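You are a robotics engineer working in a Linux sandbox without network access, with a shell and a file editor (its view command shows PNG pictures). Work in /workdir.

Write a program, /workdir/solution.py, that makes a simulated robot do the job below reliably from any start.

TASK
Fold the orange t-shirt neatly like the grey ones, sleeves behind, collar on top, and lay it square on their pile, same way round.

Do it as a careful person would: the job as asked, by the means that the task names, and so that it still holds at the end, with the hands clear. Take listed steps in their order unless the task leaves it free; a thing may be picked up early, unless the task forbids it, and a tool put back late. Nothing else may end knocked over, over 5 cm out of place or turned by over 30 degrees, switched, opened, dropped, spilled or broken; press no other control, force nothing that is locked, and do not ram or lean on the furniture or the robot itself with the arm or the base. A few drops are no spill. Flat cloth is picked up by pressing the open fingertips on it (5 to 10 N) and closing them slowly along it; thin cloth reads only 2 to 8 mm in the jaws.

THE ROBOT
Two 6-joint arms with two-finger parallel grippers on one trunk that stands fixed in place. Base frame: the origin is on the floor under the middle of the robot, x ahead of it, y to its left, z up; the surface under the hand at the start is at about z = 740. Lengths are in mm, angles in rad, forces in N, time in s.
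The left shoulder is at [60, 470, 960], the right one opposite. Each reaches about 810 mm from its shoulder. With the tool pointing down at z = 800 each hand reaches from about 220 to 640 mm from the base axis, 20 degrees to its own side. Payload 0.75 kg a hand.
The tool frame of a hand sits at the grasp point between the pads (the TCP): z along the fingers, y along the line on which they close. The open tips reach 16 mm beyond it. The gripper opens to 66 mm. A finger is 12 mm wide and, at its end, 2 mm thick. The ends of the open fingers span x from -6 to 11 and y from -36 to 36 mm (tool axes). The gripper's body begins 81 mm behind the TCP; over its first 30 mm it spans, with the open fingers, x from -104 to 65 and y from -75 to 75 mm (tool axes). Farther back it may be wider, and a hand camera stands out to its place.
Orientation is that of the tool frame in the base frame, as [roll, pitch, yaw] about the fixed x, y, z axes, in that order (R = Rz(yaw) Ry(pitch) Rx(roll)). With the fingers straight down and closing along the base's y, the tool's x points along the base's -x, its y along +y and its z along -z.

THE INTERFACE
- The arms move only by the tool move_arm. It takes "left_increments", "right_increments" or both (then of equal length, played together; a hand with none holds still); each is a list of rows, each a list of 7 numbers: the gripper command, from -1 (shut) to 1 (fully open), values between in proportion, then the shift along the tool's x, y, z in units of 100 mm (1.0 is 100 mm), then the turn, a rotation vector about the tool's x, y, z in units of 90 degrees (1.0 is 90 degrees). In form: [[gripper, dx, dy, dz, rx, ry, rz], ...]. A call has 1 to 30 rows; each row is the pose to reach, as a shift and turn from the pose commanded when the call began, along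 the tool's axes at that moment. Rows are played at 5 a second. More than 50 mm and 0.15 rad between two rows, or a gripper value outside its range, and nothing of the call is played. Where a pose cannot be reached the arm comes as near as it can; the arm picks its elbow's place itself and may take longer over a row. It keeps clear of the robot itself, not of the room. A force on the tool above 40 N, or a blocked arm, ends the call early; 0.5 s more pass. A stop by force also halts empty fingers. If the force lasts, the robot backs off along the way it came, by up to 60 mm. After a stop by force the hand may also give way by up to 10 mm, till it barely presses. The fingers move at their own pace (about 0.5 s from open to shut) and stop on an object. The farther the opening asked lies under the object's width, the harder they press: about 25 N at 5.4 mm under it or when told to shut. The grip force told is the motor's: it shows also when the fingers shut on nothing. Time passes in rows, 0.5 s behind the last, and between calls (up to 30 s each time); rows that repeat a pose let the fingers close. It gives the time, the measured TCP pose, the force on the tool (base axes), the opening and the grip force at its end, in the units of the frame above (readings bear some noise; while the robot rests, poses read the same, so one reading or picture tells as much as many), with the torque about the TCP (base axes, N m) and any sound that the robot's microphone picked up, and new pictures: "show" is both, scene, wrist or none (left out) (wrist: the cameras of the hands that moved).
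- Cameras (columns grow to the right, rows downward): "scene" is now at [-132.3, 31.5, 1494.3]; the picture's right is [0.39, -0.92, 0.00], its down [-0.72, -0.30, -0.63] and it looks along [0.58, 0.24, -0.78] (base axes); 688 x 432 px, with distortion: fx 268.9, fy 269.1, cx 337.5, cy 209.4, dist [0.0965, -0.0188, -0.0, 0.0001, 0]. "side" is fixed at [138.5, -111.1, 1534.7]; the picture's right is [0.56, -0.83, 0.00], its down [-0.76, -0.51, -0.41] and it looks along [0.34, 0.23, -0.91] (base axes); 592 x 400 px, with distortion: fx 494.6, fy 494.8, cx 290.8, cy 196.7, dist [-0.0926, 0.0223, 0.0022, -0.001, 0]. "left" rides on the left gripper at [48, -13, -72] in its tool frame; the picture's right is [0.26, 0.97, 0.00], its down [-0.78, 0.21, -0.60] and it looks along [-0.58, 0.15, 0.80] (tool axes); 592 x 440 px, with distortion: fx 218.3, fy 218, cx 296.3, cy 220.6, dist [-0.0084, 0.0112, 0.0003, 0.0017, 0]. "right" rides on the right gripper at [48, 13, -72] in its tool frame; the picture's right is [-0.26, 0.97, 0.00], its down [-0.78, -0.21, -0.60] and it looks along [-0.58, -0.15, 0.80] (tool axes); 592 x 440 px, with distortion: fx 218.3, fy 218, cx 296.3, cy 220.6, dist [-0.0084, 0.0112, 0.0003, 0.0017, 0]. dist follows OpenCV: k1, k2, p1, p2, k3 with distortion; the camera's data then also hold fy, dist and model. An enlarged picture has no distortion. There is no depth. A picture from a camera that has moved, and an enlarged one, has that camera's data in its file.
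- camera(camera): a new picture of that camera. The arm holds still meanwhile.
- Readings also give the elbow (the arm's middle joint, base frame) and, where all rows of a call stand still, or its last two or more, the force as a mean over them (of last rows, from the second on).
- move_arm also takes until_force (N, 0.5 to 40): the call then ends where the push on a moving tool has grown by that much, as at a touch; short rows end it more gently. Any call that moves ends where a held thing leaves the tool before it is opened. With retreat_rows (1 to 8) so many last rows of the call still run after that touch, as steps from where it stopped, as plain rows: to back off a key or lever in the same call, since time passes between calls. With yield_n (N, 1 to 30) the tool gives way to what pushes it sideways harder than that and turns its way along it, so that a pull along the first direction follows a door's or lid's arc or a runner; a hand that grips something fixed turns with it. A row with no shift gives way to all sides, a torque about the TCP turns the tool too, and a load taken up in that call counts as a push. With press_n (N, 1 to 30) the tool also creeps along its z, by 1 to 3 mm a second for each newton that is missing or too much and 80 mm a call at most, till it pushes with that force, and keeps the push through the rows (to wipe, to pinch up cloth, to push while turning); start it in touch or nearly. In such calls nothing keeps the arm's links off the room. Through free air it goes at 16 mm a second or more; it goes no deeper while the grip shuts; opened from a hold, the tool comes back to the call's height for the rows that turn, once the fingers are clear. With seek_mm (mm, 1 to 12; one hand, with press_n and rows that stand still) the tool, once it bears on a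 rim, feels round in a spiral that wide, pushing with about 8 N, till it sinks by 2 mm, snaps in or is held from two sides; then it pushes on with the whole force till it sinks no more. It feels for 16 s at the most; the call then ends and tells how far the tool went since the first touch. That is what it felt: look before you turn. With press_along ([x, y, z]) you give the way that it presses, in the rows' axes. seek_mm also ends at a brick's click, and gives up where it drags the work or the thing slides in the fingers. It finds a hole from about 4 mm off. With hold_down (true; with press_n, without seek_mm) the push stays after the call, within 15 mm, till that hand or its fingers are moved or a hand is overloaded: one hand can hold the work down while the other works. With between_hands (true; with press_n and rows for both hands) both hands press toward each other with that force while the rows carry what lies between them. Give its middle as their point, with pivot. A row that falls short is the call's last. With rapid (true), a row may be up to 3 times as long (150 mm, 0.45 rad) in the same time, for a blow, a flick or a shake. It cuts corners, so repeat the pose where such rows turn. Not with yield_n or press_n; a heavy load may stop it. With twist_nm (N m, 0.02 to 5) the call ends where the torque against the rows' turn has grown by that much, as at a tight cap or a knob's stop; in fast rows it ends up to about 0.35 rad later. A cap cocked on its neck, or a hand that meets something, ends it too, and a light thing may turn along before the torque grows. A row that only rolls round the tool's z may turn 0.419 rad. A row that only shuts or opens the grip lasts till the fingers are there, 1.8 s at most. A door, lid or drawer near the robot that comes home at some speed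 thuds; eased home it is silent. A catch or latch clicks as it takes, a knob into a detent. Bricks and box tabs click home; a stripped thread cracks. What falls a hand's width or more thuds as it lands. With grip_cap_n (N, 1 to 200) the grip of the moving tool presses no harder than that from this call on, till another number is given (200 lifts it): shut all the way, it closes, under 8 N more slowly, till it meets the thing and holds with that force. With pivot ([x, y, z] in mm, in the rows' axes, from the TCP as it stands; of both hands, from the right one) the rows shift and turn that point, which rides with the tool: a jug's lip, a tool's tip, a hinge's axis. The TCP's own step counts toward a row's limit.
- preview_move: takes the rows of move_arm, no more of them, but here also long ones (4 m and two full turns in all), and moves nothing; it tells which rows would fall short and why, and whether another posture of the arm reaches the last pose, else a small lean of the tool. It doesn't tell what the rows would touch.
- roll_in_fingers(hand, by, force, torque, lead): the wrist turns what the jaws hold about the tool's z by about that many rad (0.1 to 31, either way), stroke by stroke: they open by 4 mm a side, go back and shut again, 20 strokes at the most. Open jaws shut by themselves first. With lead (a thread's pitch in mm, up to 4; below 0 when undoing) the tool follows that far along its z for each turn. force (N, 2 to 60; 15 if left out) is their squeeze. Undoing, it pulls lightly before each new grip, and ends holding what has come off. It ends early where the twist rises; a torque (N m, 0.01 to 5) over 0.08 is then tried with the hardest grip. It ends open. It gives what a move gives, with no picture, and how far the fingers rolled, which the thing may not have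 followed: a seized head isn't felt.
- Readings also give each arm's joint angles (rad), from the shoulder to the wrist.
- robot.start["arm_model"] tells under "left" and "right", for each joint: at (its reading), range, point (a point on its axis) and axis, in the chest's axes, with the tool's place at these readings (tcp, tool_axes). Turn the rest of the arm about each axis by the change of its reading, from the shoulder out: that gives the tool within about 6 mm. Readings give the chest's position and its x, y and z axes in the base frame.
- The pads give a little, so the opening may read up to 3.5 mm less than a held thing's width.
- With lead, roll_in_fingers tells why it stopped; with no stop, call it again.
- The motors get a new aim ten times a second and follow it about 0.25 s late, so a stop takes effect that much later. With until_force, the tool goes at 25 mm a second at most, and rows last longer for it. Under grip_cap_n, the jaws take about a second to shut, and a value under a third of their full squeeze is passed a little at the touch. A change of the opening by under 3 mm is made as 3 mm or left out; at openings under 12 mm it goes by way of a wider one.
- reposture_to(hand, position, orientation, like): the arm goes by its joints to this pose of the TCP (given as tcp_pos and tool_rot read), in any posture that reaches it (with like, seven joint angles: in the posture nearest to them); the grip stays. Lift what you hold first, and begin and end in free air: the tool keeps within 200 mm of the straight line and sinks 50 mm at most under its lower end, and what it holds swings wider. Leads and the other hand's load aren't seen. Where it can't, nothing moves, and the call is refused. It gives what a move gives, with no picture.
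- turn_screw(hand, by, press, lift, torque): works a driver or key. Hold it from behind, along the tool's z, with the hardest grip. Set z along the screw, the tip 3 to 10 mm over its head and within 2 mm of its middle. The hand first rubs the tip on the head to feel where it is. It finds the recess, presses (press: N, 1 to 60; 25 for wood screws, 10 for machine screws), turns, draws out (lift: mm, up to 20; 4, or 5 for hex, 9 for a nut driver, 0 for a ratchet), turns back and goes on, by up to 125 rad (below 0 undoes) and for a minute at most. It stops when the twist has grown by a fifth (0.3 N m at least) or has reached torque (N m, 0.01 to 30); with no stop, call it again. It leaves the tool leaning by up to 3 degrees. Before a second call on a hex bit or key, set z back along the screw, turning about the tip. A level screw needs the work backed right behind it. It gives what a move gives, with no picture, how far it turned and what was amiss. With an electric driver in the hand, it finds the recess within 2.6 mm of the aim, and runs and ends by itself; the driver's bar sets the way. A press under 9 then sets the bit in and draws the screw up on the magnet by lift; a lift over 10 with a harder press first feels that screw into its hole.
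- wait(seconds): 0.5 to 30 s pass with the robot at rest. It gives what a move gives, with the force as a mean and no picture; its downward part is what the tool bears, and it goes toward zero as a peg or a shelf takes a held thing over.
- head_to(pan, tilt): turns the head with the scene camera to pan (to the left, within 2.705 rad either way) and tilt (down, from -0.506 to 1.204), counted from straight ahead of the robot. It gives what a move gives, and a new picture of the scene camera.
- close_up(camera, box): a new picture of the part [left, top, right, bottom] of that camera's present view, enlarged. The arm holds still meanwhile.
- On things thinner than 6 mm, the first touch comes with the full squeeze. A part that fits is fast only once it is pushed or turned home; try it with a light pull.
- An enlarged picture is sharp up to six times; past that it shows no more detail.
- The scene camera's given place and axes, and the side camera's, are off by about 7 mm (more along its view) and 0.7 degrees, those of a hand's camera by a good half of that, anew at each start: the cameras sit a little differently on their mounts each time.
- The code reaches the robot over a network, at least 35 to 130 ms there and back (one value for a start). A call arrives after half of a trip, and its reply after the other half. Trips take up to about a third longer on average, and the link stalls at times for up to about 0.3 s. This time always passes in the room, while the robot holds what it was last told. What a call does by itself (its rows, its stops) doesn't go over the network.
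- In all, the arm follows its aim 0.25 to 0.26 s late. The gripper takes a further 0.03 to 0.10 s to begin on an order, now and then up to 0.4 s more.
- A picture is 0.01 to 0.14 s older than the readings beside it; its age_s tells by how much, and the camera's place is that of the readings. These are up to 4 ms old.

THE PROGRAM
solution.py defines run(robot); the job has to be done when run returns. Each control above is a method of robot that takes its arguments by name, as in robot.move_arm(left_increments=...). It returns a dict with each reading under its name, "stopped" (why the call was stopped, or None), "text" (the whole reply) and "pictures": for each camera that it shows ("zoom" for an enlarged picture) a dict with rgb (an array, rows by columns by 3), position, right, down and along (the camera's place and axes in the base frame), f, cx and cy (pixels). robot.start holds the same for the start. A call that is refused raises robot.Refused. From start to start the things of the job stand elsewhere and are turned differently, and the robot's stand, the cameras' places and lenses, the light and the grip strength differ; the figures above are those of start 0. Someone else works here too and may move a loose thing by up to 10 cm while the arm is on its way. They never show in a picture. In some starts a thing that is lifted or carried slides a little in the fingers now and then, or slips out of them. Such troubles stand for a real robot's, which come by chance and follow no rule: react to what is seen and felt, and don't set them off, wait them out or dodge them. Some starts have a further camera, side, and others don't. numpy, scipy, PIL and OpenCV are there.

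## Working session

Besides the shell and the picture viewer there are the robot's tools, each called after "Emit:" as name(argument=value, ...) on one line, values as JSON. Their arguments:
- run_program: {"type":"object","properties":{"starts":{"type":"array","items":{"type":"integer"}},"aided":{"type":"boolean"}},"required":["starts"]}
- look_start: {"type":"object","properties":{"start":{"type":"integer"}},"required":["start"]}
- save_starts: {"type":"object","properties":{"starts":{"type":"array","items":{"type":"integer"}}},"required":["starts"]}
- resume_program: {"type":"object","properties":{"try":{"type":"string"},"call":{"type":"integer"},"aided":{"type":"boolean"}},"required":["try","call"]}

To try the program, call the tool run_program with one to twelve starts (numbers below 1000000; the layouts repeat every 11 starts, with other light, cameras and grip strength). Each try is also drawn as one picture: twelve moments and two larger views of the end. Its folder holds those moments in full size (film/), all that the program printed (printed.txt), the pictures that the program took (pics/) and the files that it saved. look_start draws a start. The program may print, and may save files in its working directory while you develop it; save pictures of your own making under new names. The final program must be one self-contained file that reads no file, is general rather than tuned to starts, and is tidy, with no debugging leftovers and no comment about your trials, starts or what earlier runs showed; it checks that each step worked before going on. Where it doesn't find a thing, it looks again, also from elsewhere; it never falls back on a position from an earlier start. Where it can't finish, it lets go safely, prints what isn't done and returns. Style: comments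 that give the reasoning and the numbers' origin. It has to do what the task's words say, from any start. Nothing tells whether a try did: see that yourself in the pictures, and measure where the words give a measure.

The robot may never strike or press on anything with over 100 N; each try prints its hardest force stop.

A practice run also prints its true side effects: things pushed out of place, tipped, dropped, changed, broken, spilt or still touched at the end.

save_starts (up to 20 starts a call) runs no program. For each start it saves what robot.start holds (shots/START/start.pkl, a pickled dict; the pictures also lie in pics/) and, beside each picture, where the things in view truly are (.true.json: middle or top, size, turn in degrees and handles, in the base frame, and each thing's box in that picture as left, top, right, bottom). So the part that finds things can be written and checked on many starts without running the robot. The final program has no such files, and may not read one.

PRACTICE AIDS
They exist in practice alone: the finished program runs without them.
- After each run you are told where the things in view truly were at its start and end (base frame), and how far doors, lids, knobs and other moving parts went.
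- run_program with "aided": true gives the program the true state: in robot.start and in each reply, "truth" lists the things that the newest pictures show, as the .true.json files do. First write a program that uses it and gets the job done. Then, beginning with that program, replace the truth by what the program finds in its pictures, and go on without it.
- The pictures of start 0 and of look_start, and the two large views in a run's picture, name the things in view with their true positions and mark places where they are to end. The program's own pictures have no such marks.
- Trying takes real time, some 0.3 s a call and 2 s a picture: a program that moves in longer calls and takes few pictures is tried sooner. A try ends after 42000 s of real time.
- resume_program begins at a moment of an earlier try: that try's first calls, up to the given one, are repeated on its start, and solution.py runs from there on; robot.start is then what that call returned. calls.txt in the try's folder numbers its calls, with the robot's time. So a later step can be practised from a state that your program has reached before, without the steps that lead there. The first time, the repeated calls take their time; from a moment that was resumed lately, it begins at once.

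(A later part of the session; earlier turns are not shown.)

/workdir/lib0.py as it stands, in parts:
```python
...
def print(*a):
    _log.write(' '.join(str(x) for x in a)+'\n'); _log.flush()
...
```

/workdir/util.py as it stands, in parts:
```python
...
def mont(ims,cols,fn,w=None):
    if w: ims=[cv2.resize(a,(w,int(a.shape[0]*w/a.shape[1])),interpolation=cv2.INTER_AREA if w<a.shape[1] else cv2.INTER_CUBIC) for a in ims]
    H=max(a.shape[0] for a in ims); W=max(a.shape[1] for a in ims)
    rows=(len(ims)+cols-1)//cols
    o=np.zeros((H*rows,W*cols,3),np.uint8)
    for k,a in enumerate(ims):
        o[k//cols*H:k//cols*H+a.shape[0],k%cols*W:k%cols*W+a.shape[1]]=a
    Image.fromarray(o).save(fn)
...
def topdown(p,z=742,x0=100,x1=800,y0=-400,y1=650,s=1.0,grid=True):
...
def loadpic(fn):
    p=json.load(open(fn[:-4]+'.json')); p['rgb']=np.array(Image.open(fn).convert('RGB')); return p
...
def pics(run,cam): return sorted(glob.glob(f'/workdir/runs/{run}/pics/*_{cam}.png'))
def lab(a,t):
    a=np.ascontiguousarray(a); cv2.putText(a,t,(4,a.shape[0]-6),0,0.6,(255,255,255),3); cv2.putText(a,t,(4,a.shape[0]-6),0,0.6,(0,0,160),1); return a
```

```bash
cd /workdir && python3 fin2.py 052 2>&1 | tail -15; cat fin2.py | head -40; python3 - <<'E'
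import numpy as np
D={272:((338,366),(443,373),(345,372),-86),273:((360,462),(464,477),(361,460),-86),274:((320,376),(423,365),(335,375),-89),275:((357,413),(459,424),(369,414),-87),276:((357,460),(466,455),(364,461),-87),277:((350,350),(456,345),(362,358),-88),278:((327,421),(438,423),(332,424),-89),279:((361,427),(465,433),(373,430),-87),280:((333,401),(442,381),(336,409),-91),281:((370,481),(470,484),(385,475),-89),282:((318,381),(423,349),(341,379),-87),283:((335,374),(446,380),(345,372),-86)}
for k,(m,t,g,a) in D.items():
    a=np.radians(a+90);R=np.array([[np.cos(a),np.sin(a)],[-np.sin(a),np.cos(a)]])
    print(k,'middle',(R@(np.array(m)-g)).round(),'top edge',(R@(np.array(t)-g)).round())
E
```

```text
import sys,re
from util import *
run=sys.argv[1]
# top grey: layout -> (x, y, turn)
P={249:(342,379,-87),250:(345,372,-86),251:(361,460,-86),252:(335,375,-89),253:(369,414,-87),254:(364,461,-87),255:(362,358,-88),256:(332,424,-89),257:(373,430,-87),258:(336,409,-91),259:(385,475,-89)}
P={k%11:v for k,v in P.items()}
ims=[]
for d in sorted(glob.glob(f'runs/{run}_start*')):
    s=int(d.split('start')[1]); x,y,t=P[s%11]
    p=loadpic(pics(d[5:],'zoom')[-1])
    a=topdown(p,z=797,x0=x-165,x1=x+165,y0=y-150,y1=y+150,s=1.5,grid=False)
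    ims.append(lab(a,str(s)))
mont(ims[:6],3,'fin_a.png'); mont(ims[6:],3,'fin_b.png')
272 middle [-7. -5.] top edge [98. -6.]
273 middle [-1.  2.] top edge [104.  10.]
274 middle [-15.   1.] top edge [ 88. -12.]
275 middle [-12.  -0.] top edge [90.  5.]
276 middle [-7. -1.] top edge [102. -11.]
277 middle [-12.  -8.] top edge [ 93. -16.]
278 middle [-5. -3.] top edge [106.  -3.]
279 middle [-12.  -2.] top edge [92. -2.]
280 middle [-3. -8.] top edge [106. -26.]
281 middle [-15.   6.] top edge [85.  8.]
282 middle [-23.   3.] top edge [ 80. -34.]
283 middle [-10.   3.] top edge [101.   1.]
```

View /workdir/fin_a.png

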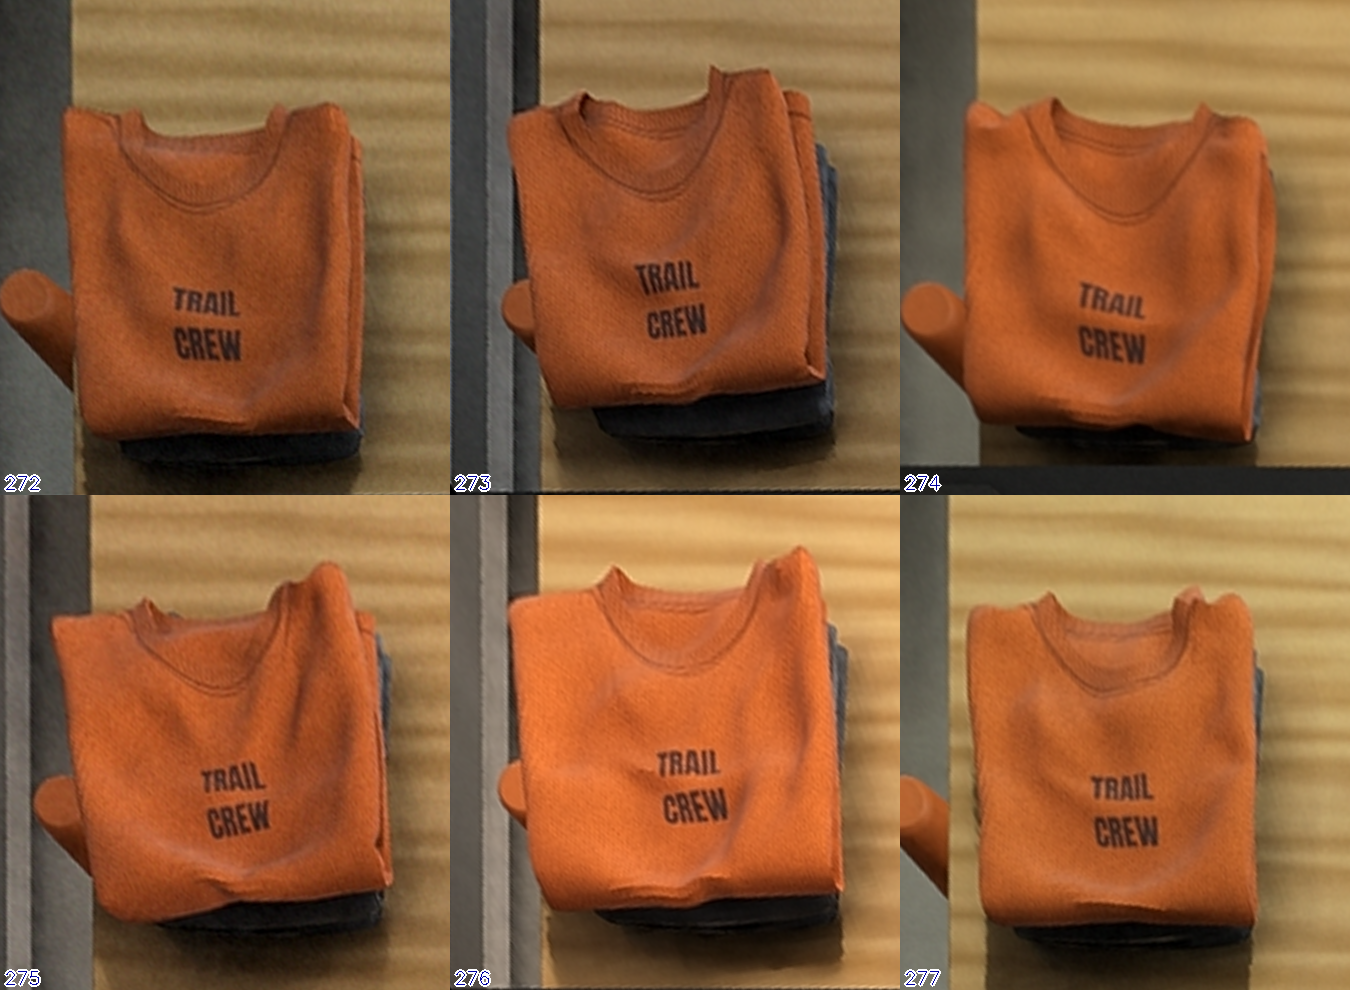

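View /workdir/fin_b.png

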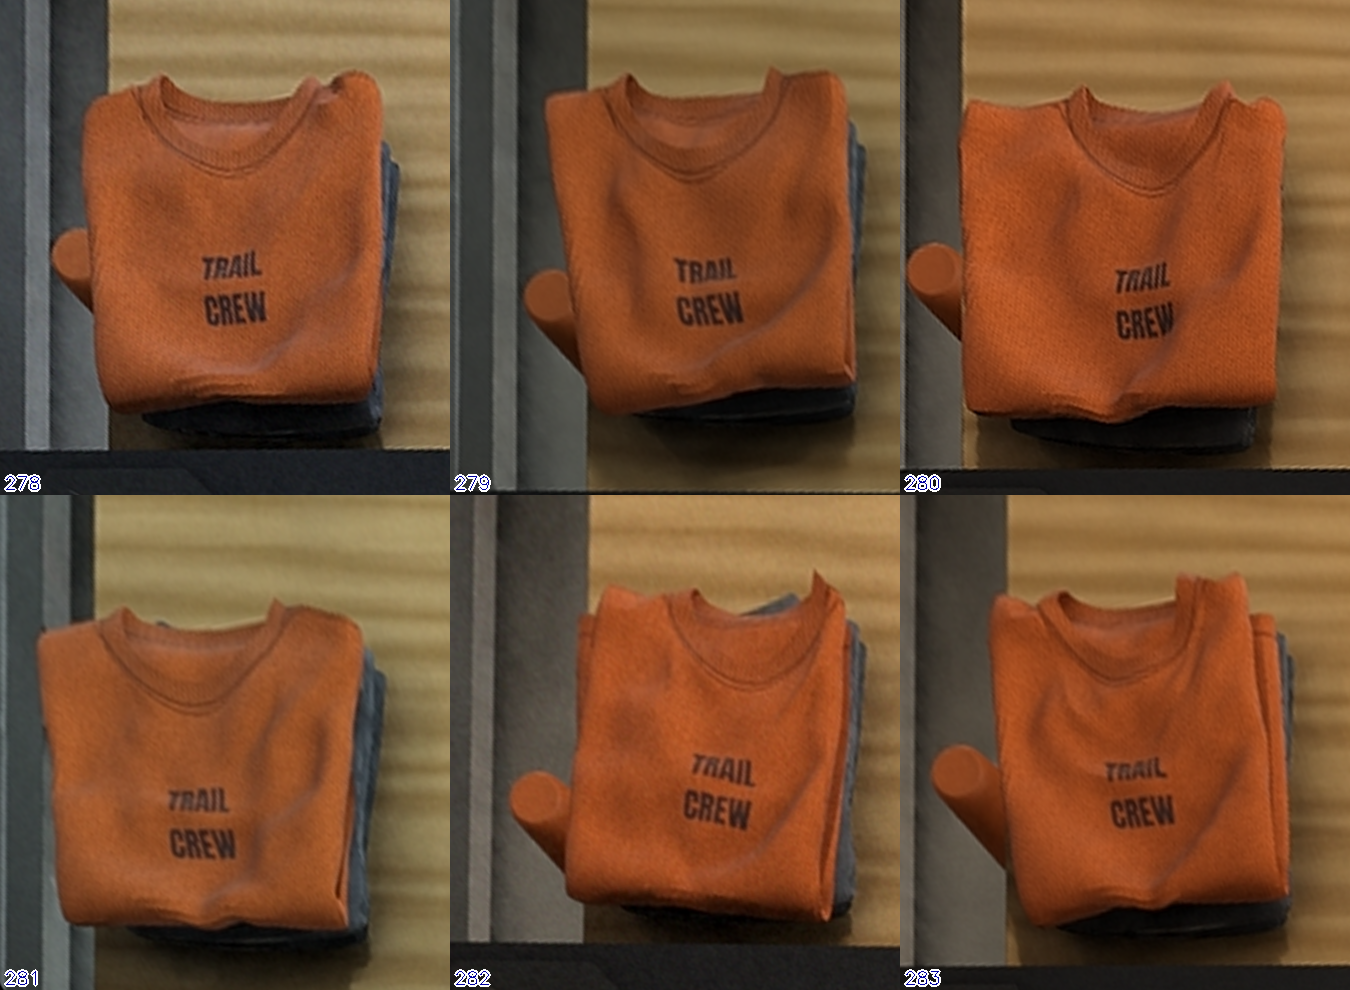

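View /workdir/runs/052_start280/film.png

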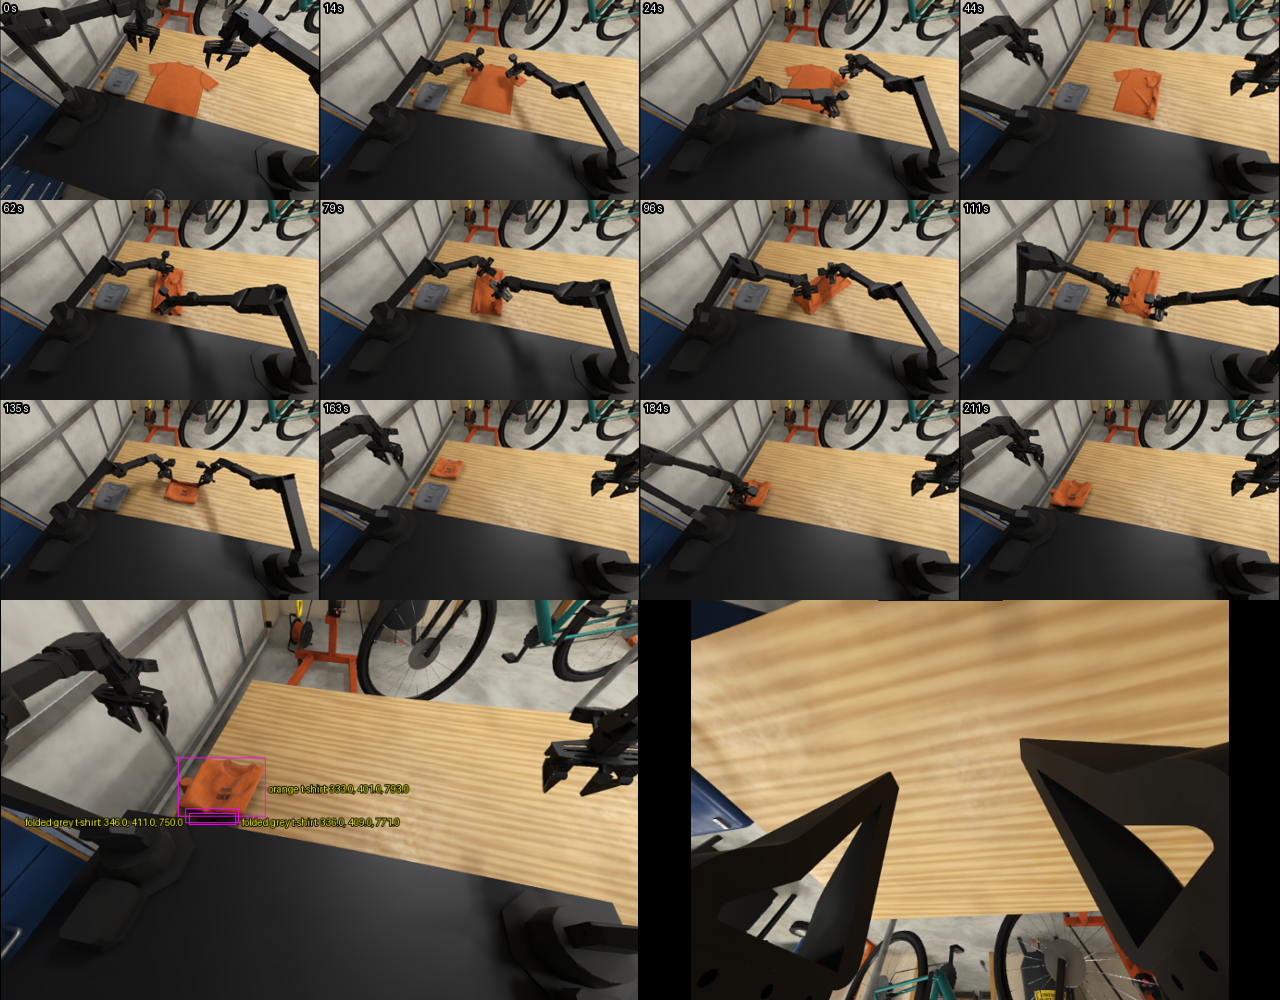

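View /workdir/runs/052_start282/film.png

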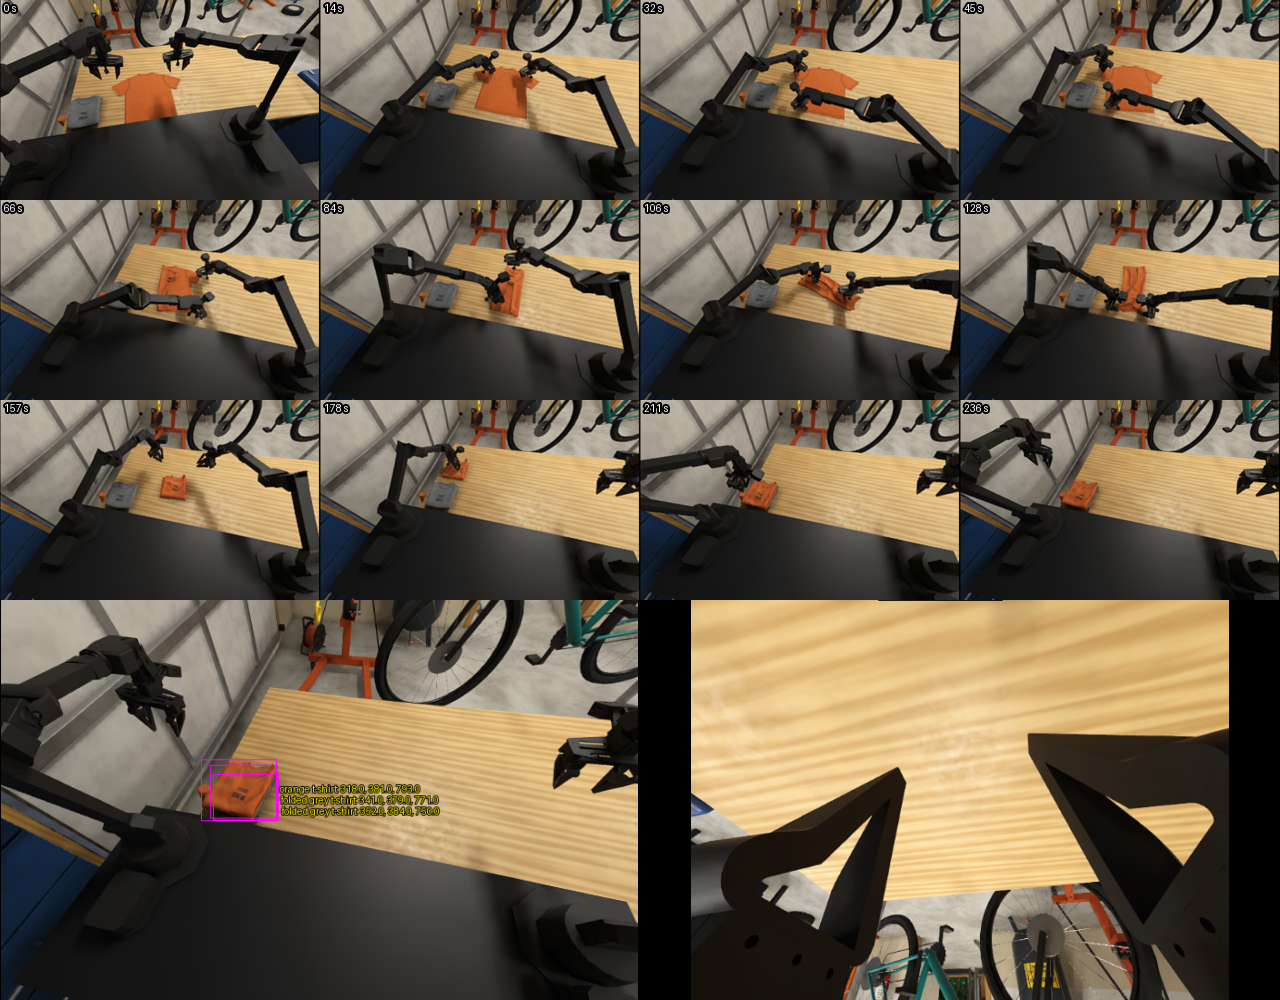

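```bash
cd /workdir && ls -ld --time-style=full-iso runs/052_* runs/051_start271 solution.py | awk '{print $7,$9}'; ls runs/052_start282 runs/052_start282/pics | head -90 | tr '\n' ' '; ls -l --time-style=full-iso runs/052_start282 | head
```

```text
05:07:51.276898837 runs/051_start271
06:33:07.636669067 runs/052_start272
06:25:45.324688931 runs/052_start273
06:25:13.228690372 runs/052_start274
06:21:38.760700004 runs/052_start275
06:28:10.980682390 runs/052_start276
06:26:37.160686603 runs/052_start277
06:29:27.860678937 runs/052_start278
06:26:22.616687256 runs/052_start279
06:26:02.456688162 runs/052_start280
06:23:14.644695698 runs/052_start281
06:34:57.088664152 runs/052_start282
06:27:58.008682972 runs/052_start283
05:25:09.765699697 solution.py
runs/052_start282: calls.txt film film.png pics printed.txt solution.py  runs/052_start282/pics: 000_left.json 000_left.png 000_right.json 000_right.png 000_scene.json 000_scene.png 000_side.json 000_side.png 001_scene.json 001_scene.png 003_zoom.json 003_zoom.png 004_zoom.json 004_zoom.png 007_zoom.json 007_zoom.png 014_zoom.json 014_zoom.png 016_zoom.json 016_zoom.png 018_zoom.json 018_zoom.png 019_left.json 019_left.png 020_right.json 020_right.png 024_left.json 024_left.png 025_right.json 025_right.png 031_left.json 031_left.png 035_left.json 035_left.png 043_zoom.json 043_zoom.png 044_zoom.json 044_zoom.png 047_zoom.json 047_zoom.png 048_left.json 048_left.png 049_right.json 049_right.png 055_left.json 055_left.png 056_right.json 056_right.png 061_left.json 061_left.png 069_zoom.json 069_zoom.png 070_zoom.json 070_zoom.png 073_zoom.json 073_zoom.png 088_zoom.json 088_zoom.png 089_zoom.json 089_zoom.png 092_zoom.json 092_zoom.png 093_left.json 093_left.png 094_right.json 094_right.png 101_left.json 101_left.png 102_right.json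 102_right.png 109_left.json 109_left.png 114_zoom.json 114_zoom.png 119_zoom.json 119_zoom.png 120_zoom.json 120_zoom.png 122_zoom.json 122_zoom.png 133_zoom.json total 1544
-rw-r--r-- 1 agent agent    2622 1970-01-01 00:00:00.000000000 +0000 calls.txt
drwxr-xr-x 2 agent agent    4096 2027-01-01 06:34:57.048664154 +0000 film
-rw-r--r-- 1 agent agent 1502007 1970-01-01 00:00:00.000000000 +0000 film.png
drwxr-xr-x 2 agent agent    4096 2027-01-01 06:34:30.510773356 +0000 pics
-rw-r--r-- 1 agent agent     136 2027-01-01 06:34:30.728665336 +0000 printed.txt
-rw-r--r-- 1 agent agent   59673 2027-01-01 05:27:09.353357862 +0000 solution.py
```

```bash
cd /workdir && cat > seq.py <<'E'
import sys
from util import *
ims=[]
for s in sys.argv[2].split(','):
    d=f'{sys.argv[1]}_start{s}'
    P=pics(d,'zoom'); print(s,[p.split('/')[-1][:3] for p in P])
E
python3 seq.py 052 280,282,272; cat runs/052_start282/calls.txt | sed -n 18,70p | tr '\n' ';'; grep -n "^def " util.py
```

```text
280 ['003', '004', '007', '014', '016', '018', '035', '036', '038', '055', '056', '059', '077', '078', '080', '102', '108', '109', '111', '118', '121', '123', '132', '137', '149']
282 ['003', '004', '007', '014', '016', '018', '043', '044', '047', '069', '070', '073', '088', '089', '092', '114', '119', '120', '122', '133', '135', '138', '147', '152', '164']
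272 ['003', '004', '007', '013', '014', '017', '049', '050', '053', '069', '070', '073', '090', '091', '094', '112', '120', '121', '124', '131', '133', '135', '145', '150', '161']
18 26.1 s move_arm;19 27.8 s move_arm;20 27.9 s camera;21 28.0 s camera;22 31.1 s move_arm;23 31.9 s move_arm;24 34.9 s move_arm;25 36.7 s move_arm;26 36.8 s camera;27 38.5 s move_arm;28 40.1 s move_arm;29 40.3 s camera;30 43.3 s move_arm;31 45.4 s move_arm;32 48.5 s move_arm;33 52.0 s move_arm;34 55.2 s move_arm;35 55.3 s close_up;36 55.7 s close_up;37 60.3 s move_arm;38 60.4 s close_up;39 60.8 s camera;40 61.0 s camera;41 62.6 s move_arm;42 64.2 s move_arm;43 65.5 s move_arm;44 66.7 s move_arm;45 66.9 s camera;46 67.0 s camera;47 68.7 s move_arm;48 70.3 s move_arm;49 71.5 s move_arm;50 71.7 s camera;51 74.7 s move_arm;52 77.7 s move_arm;53 80.8 s move_arm;54 84.0 s move_arm;55 87.3 s move_arm;56 87.4 s close_up;57 87.8 s close_up;58 92.8 s move_arm;59 93.0 s close_up;60 94.8 s move_arm;61 96.1 s move_arm;62 98.5 s move_arm;63 100.4 s move_arm;64 101.6 s move_arm;65 103.7 s move_arm;66 106.1 s move_arm;67 108.7 s move_arm;68 111.4 s move_arm;69 112.8 s move_arm;70 117.2 s move_arm;3:def load(i): return pickle.load(open(f'/workdir/shots/{i}/start.pkl','rb'))
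4:def truth(i): return json.load(open(f'/workdir/shots/{i}/pics/000_scene.true.json'))['things']
5:def mont(ims,cols,fn,w=None):
13:def project(p,P):
20:def topdown(p,z=742,x0=100,x1=800,y0=-400,y1=650,s=1.0,grid=True):
32:def loadpic(fn):
35:def pics(run,cam): return sorted(glob.glob(f'/workdir/runs/{run}/pics/*_{cam}.png'))
36:def lab(a,t):
```

```bash
cd /workdir && cat > seq.py <<'E'
import sys
from util import *
ims=[]
for s,ks in (('282',(4,6,9,12,17,19,24)),('280',(4,6,9,12,16,19,24))):
    P=pics(f'052_start{s}','zoom')
    for k in ks[:6]:
        p=loadpic(P[k])
        box=(230,800,-300,270) if k<19 else (400,800,200,600)
        a=topdown(p,z=748,x0=box[0],x1=box[1],y0=box[2],y1=box[3],s=480/(box[1]-box[0]),grid=False)
        ims.append(lab(cv2.resize(np.asarray(a),(480,480)),f'{s} {P[k].split("/")[-1][:3]}'))
mont(ims[:6],3,'seq_a.png'); mont(ims[6:],3,'seq_b.png')
E
sed -n 1,40p util.py; python3 seq.py
```

```text
import pickle, json, numpy as np, cv2
from PIL import Image
def load(i): return pickle.load(open(f'/workdir/shots/{i}/start.pkl','rb'))
def truth(i): return json.load(open(f'/workdir/shots/{i}/pics/000_scene.true.json'))['things']
def mont(ims,cols,fn,w=None):
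    if w: ims=[cv2.resize(a,(w,int(a.shape[0]*w/a.shape[1])),interpolation=cv2.INTER_AREA if w<a.shape[1] else cv2.INTER_CUBIC) for a in ims]
    H=max(a.shape[0] for a in ims); W=max(a.shape[1] for a in ims)
    rows=(len(ims)+cols-1)//cols
    o=np.zeros((H*rows,W*cols,3),np.uint8)
    for k,a in enumerate(ims):
        o[k//cols*H:k//cols*H+a.shape[0],k%cols*W:k%cols*W+a.shape[1]]=a
    Image.fromarray(o).save(fn)
def project(p,P):
    P=np.asarray(P,float); d=P-np.asarray(p['position'])
    z=d@np.asarray(p['along']); x=d@np.asarray(p['right'])/z; y=d@np.asarray(p['down'])/z
    if p.get('dist') is not None:
        k1,k2,p1,p2,k3=p['dist']; r2=x*x+y*y; k=1+k1*r2+k2*r2*r2+k3*r2**3
        x,y=x*k+2*p1*x*y+p2*(r2+2*x*x), y*k+p1*(r2+2*y*y)+2*p2*x*y
    return np.stack([p['f']*x+p['cx'],p.get('fy',p['f'])*y+p['cy']],-1),z
def topdown(p,z=742,x0=100,x1=800,y0=-400,y1=650,s=1.0,grid=True):
    xs=np.arange(x1,x0,-1/s); ys=np.arange(y1,y0,-1/s)
    X,Y=np.meshgrid(xs,ys,indexing='ij')
    uv,d=project(p,np.stack([X,Y,np.full_like(X,z)],-1))
    uv[d<=0]=-10
    o=cv2.remap(p['rgb'],uv[...,0].astype(np.float32),uv[...,1].astype(np.float32),cv2.INTER_CUBIC)
    if grid:
        for x in range(int(np.ceil(x0/100))*100,int(x1),100):
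            r=int((x1-x)*s); o[min(r,o.shape[0]-1),::4]=(0,255,255); cv2.putText(o,str(x),(2,r-2),0,0.4,(0,0,255),1)
        for y in range(int(np.ceil(y0/100))*100,int(y1),100):
            c=int((y1-y)*s); o[::4,min(c,o.shape[1]-1)]=(0,255,255); cv2.putText(o,str(y),(c+2,12),0,0.4,(0,0,255),1)
    return o
def loadpic(fn):
    p=json.load(open(fn[:-4]+'.json')); p['rgb']=np.array(Image.open(fn).convert('RGB')); return p
import glob
def pics(run,cam): return sorted(glob.glob(f'/workdir/runs/{run}/pics/*_{cam}.png'))
def lab(a,t):
    a=np.ascontiguousarray(a); cv2.putText(a,t,(4,a.shape[0]-6),0,0.6,(255,255,255),3); cv2.putText(a,t,(4,a.shape[0]-6),0,0.6,(0,0,160),1); return a
```

View /workdir/seq_a.png

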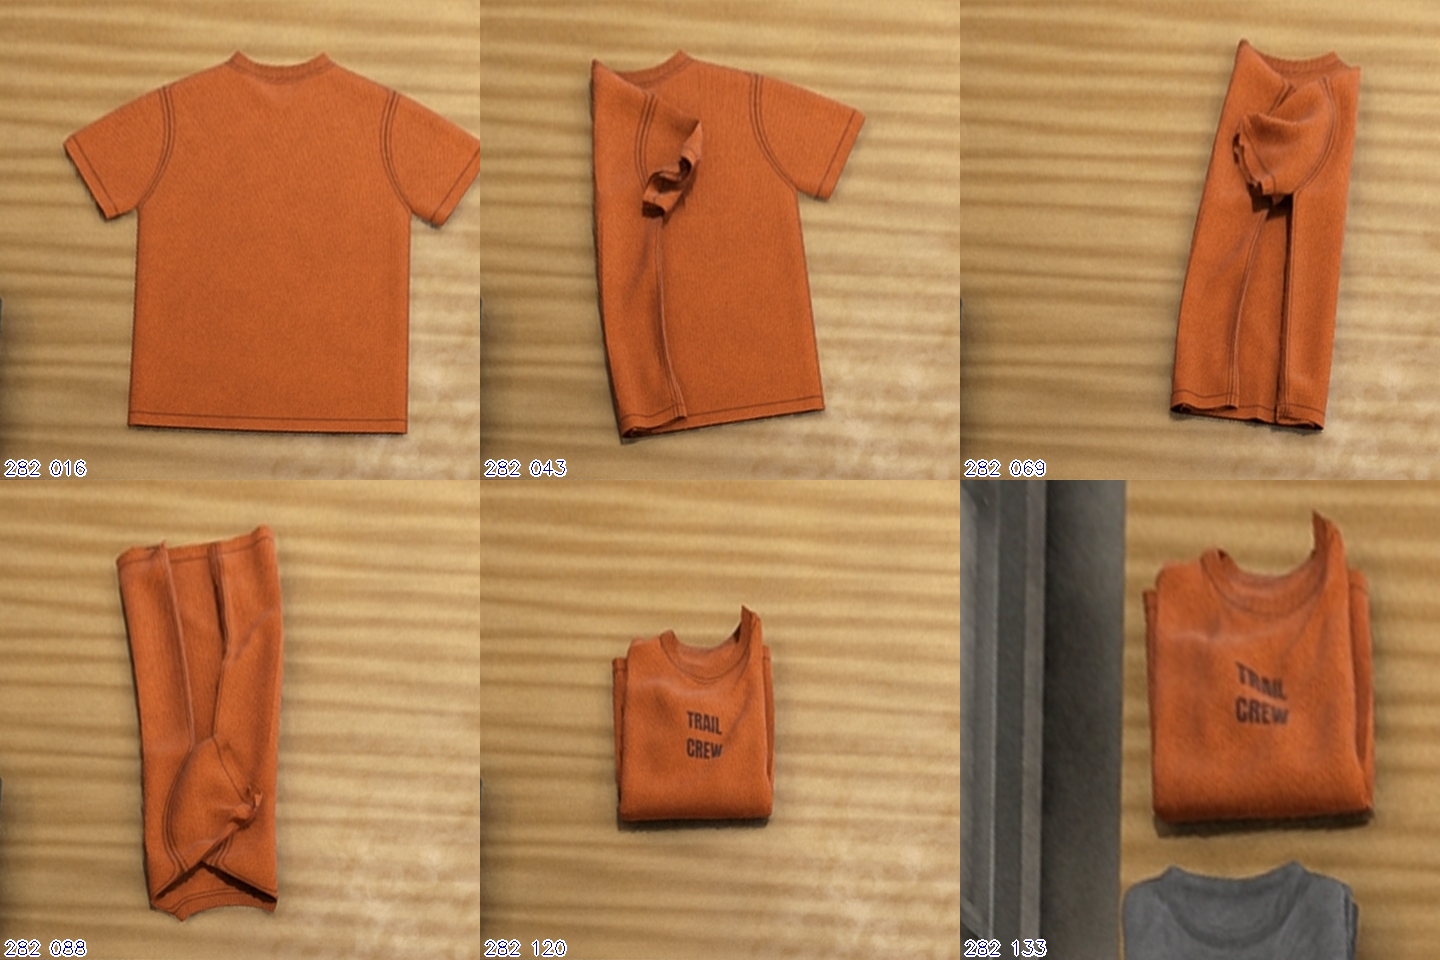

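View /workdir/seq_b.png

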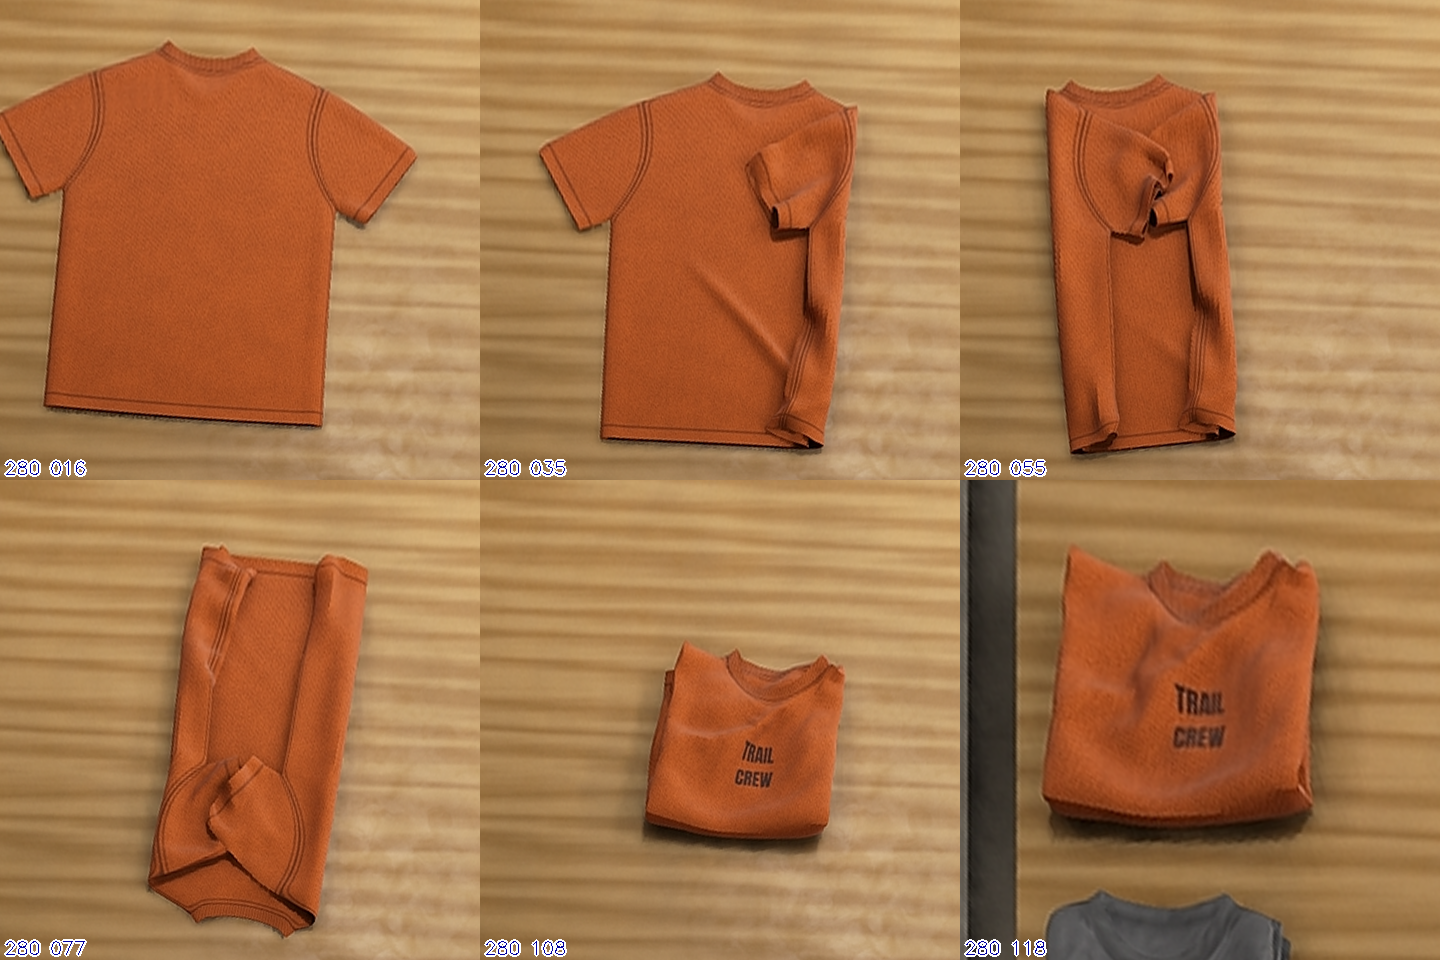

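```bash
cd /workdir && cat > retry.py <<'E'
import sys,glob,re
from util import *
import soltest as S
ims=[]
for d in sys.argv[1].split(','):
    Z=pics(d,'zoom'); L=pics(d,'left')[1:]; 
    print(d,[p.split('/')[-1][:3] for p in L],[p.split('/')[-1][:3] for p in pics(d,'right')[1:]],[p.split('/')[-1][:3] for p in Z[:9]])
E
python3 retry.py 052_start282,052_start272,051_start260,051_start271; grep -n -B12 -A16 MISSED runs/051_start260/log.txt | cut -c1-150 | grep -v TRUTH; grep -n -B12 -A16 MISSED runs/051_start271/log.txt | cut -c1-150| grep -v TRUTH; grep -l MISSED runs/0[345]*/log.txt
```

```text
052_start282 ['019', '024', '031', '035', '048', '055', '061', '093', '101', '109', '139', '143'] ['020', '025', '049', '056', '094', '102'] ['003', '004', '007', '014', '016', '018', '043', '044', '047']
052_start272 ['018', '022', '054', '059', '095', '102', '137', '141'] ['019', '023', '027', '033', '037', '040', '055', '060', '096', '103', '108'] ['003', '004', '007', '013', '014', '017', '049', '050', '053']
051_start260 ['020', '028', '035', '039', '052', '059', '063', '097', '106', '111', '142', '146'] ['021', '029', '053', '060', '098', '107'] ['003', '004', '007', '015', '016', '019', '047', '048', '051']
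051_start271 ['020', '025', '033', '036', '050', '055', '060', '095', '104', '135', '141'] ['021', '026', '051', '057', '096', '105'] ['003', '004', '007', '015', '016', '019', '045', '046', '049']
56-touch      t=26.3 r p=[320.8 130.3 764.3] e=[2.8 1.  3.5] tilt=24 F=[-0.3  0.   2.3] w=50.5 ff=0.0
57-press      t=27.9 l p=[654.7 200.8 749.2] e=[ 2.3 -5.6 14.3] tilt=18 F=[-3.6  1.5  9.2] w=48.8 ff=0.1
58-press      t=27.9 r p=[321.1 130.1 742.1] e=[3.1 0.8 3.3] tilt=24 F=[-1.4 -4.1  3.8] w=50.5 ff=0.1
59-trim       t=29.1 r p=[321.5 130.8 742. ] e=[3.5 1.6 6.2] tilt=25 F=[-0.8 -1.5  4.3] w=50.5 ff=0.1
60-trim       t=30.3 r p=[321.9 131.6 741.8] e=[3.9 2.3 8.7] tilt=25 F=[0.3 0.9 5.5] w=50.5 ff=0.1
61-trim       t=31.5 r p=[321.9 131.7 741.8] e=[ 3.9  2.4 10.5] tilt=25 F=[ -4.2 -10.8   9.7] w=50.4 ff=0.1
62-   offset left 23 -9 0.984 7933
63-   miss left [-2.5  0.6  0. ]
64-   offset right 16 -8 0.995 8744
65-   miss right [ 2.1 -0.2  0. ]
66-pinch      t=34.6 l p=[636.8 179.4 749.5] e=[ -6.3  -0.6 -19.5] tilt=15 F=[ 6.6 -3.7 -4.3] w=0.0 ff=20.8
67-pinch      t=34.6 r p=[339.1 107.4 748.5] e=[ -0.6  -3.4 -16.9] tilt=23 F=[ 4.  12.  -4.5] w=3.4 ff=6.1
68:MISSED ['left']
69-pinch      t=35.4 l p=[638.9 178.2 750.4] e=[-4.2 -1.9 -4.5] tilt=16 F=[-8.6  4.8  0.2] w=0.0 ff=21.1
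70-release    t=38.2 l p=[627.3 207.4 892.4] e=[ -3.2   1.5 -20.5] tilt=15 F=[ 0.3 -1.3 -3.8] w=30.0 ff=0.1
71-hover      t=40.0 l p=[630.3 203.1 769.4] e=[ 2.  -4.6  6.4] tilt=15 F=[ 2.1 -0.5  2.3] w=56.6 ff=0.1
72-   offset left 24 23 0.993 11662
73-touch      t=41.6 l p=[651.5 232.6 765.3] e=[ 0.4 -0.8  6.2] tilt=15 F=[ 2.9 -0.9  1.1] w=56.6 ff=0.1
74-press      t=43.2 l p=[652.8 231.3 747.5] e=[ 1.7 -2.1 10.4] tilt=15 F=[-7.9  3.5  8.9] w=56.5 ff=0.1
75-   offset left 29 20 0.994 8324
76-   miss left [ 4.5 -3.7  0. ]
77-pinch      t=46.2 l p=[636.6 205.  752.4] e=[ -4.2   0.9 -16.8] tilt=13 F=[13.8 -5.8 -4. ] w=2.9 ff=27.2
78-fold_side  t=48.2 r p=[294.  173.9 757.8] e=[ 5.2 -2.8 -1.2] tilt=28 F=[-4.  -8.2  1.7] w=3.3 ff=5.7
79-fold_side  t=48.2 l p=[579.3 293.4 745.1] e=[ -3.2  -4.8 -13.9] tilt=1 F=[11.1 -3.9 -4.8] w=2.9 ff=27.1
80-fold_side  t=51.2 r p=[300.9  82.5 768.1] e=[2.  1.1 3.1] tilt=45 F=[ 0.2  0.6 -0.3] w=3.3 ff=6.1
81-fold_side  t=51.2 l p=[602.8  87.5 758. ] e=[-1.7 -0.8 -0. ] tilt=26 F=[-8.4  5.8  3.7] w=2.9 ff=27.2
82-release    t=54.4 r p=[292.7  18.6 896.6] e=[ 0.9 -0.1 -8.9] tilt=44 F=[ 3.1  4.8 -2.5] w=22.3 ff=0.1
83-release    t=54.4 l p=[564.2  59.9 892.1] e=[  2.3   0.8 -19.3] tilt=26 F=[ 9.4 -8.1 -1.4] w=21.8 ff=0.2
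84-park       t=57.5 l p=[333.4 539.4 993. ] e=[ 3.4 -0.6 -7. ] tilt=1 F=[5.  1.4 0.2] w=65.5 ff=0.1
54-   offset right 5 -8 0.998 12088
55-touch      t=26.4 l p=[645.4 203.7 763.9] e=[ 1.2 -3.9  4.7] tilt=15 F=[ 2.3 -1.   0.9] w=49.0 ff=0.0
56-touch      t=26.4 r p=[312.2 129.2 767.8] e=[0.6 1.7 7.8] tilt=23 F=[0.8 2.1 2.6] w=50.8 ff=0.1
57-press      t=27.9 l p=[647.6 202.4 748.3] e=[ 3.4 -5.2 11.1] tilt=16 F=[-7.5  3.3  9.5] w=49.0 ff=0.1
58-press      t=27.9 r p=[311.7 127.4 742.1] e=[ 0.2 -0.1  4.1] tilt=23 F=[-3.5 -8.9  4. ] w=50.8 ff=0.5
59-trim       t=29.1 r p=[312.4 128.5 742. ] e=[0.8 1.  6.8] tilt=23 F=[-3.1 -7.3  6. ] w=50.8 ff=0.0
60-   offset left 16 -6 0.977 8461
61-   miss left [-5.5  1.2  0. ]
62-   offset right 7 -8 0.995 9984
63-   miss right [ 1.6 -1.3  0. ]
64-pinch      t=32.3 l p=[631.3 180.2 754.1] e=[ -3.7  -1.  -17.1] tilt=14 F=[14.9 -8.2 -3.4] w=1.0 ff=0.0
65-pinch      t=32.3 r p=[332.7 105.2 752.6] e=[ -0.7  -3.9 -16.5] tilt=22 F=[ 3.3  7.3 -4.7] w=2.1 ff=33.5
66:MISSED ['left']
67-pinch      t=33.1 l p=[632.8 179.1 752.8] e=[-2.1 -2.1 -4.4] tilt=14 F=[ 3.1 -1.8  0.3] w=1.0 ff=0.0
68-release    t=35.9 l p=[622.  206.2 895.8] e=[ -2.6   0.  -20.1] tilt=14 F=[ 0.6  0.1 -3.2] w=29.7 ff=0.0
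69-hover      t=37.7 l p=[626.1 202.8 768.1] e=[ 0.9 -4.   5.2] tilt=14 F=[ 3.  -1.5  2.1] w=56.0 ff=0.0
70-   offset left 20 9 0.99 11841
71-touch      t=39.4 l p=[645.  215.5 762.2] e=[ 0.3 -2.7  2.5] tilt=14 F=[-3.6  1.   2.3] w=56.0 ff=0.0
72-press      t=41.0 l p=[647.2 214.3 747.4] e=[ 2.5 -3.9  9.7] tilt=14 F=[-10.9   4.7   8.9] w=56.0 ff=0.1
73-   offset left 22 7 0.994 8230
74-   miss left [-0.  -0.5  0. ]
75-pinch      t=44.0 l p=[628.7 188.1 753.3] e=[ -5.7  -0.8 -16.5] tilt=12 F=[-3.4  0.8 -2. ] w=2.8 ff=33.0
76-fold_side  t=46.2 r p=[292.8 181.1 760.8] e=[ 1.9 -1.5  1.8] tilt=31 F=[ -5.3 -12.3   1.2] w=2.1 ff=33.0
77-fold_side  t=46.2 l p=[583.7 286.2 745.4] e=[ -4.8  -4.  -13.6] tilt=1 F=[12.7 -4.6 -3.2] w=2.8 ff=32.3
78-fold_side  t=49.2 r p=[299.8  94.3 771. ] e=[-0.9  5.2  6. ] tilt=45 F=[0.5 0.8 1.6] w=2.1 ff=33.5
79-fold_side  t=49.2 l p=[608.6  85.1 759.1] e=[-1.5  0.8  1.1] tilt=28 F=[-9.3  6.2  1.9] w=2.8 ff=32.9
80-release    t=53.0 r p=[293.4  28.4 898.1] e=[-0.2  1.9 -7.4] tilt=44 F=[ 2.9  6.3 -3.6] w=22.0 ff=0.0
81-release    t=53.0 l p=[566.5  57.2 898.3] e=[  0.7   0.7 -11.9] tilt=28 F=[ 9.8 -7.5 -1.3] w=21.7 ff=0.1
82-park       t=56.1 l p=[332.8 537.6 997.5] e=[ 2.8 -2.4 -2.5] tilt=2 F=[5.6 1.2 0.5] w=65.5 ff=0.1
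runs/045_start227/log.txt
runs/045_start228/log.txt
runs/049_start260/log.txt
runs/050_start249/log.txt
runs/050_start259/log.txt
runs/051_start260/log.txt
runs/051_start271/log.txt
```

```bash
cd /workdir && python3 - <<'E'
from util import *
ims=[]
for k in ('019','024','031','035'):
    p=loadpic(f'runs/052_start282/pics/{k}_left.png'); ims.append(lab(p['rgb'].copy(),k))
mont(ims,2,'tmp.png')
E
```

```text
(no output)
```

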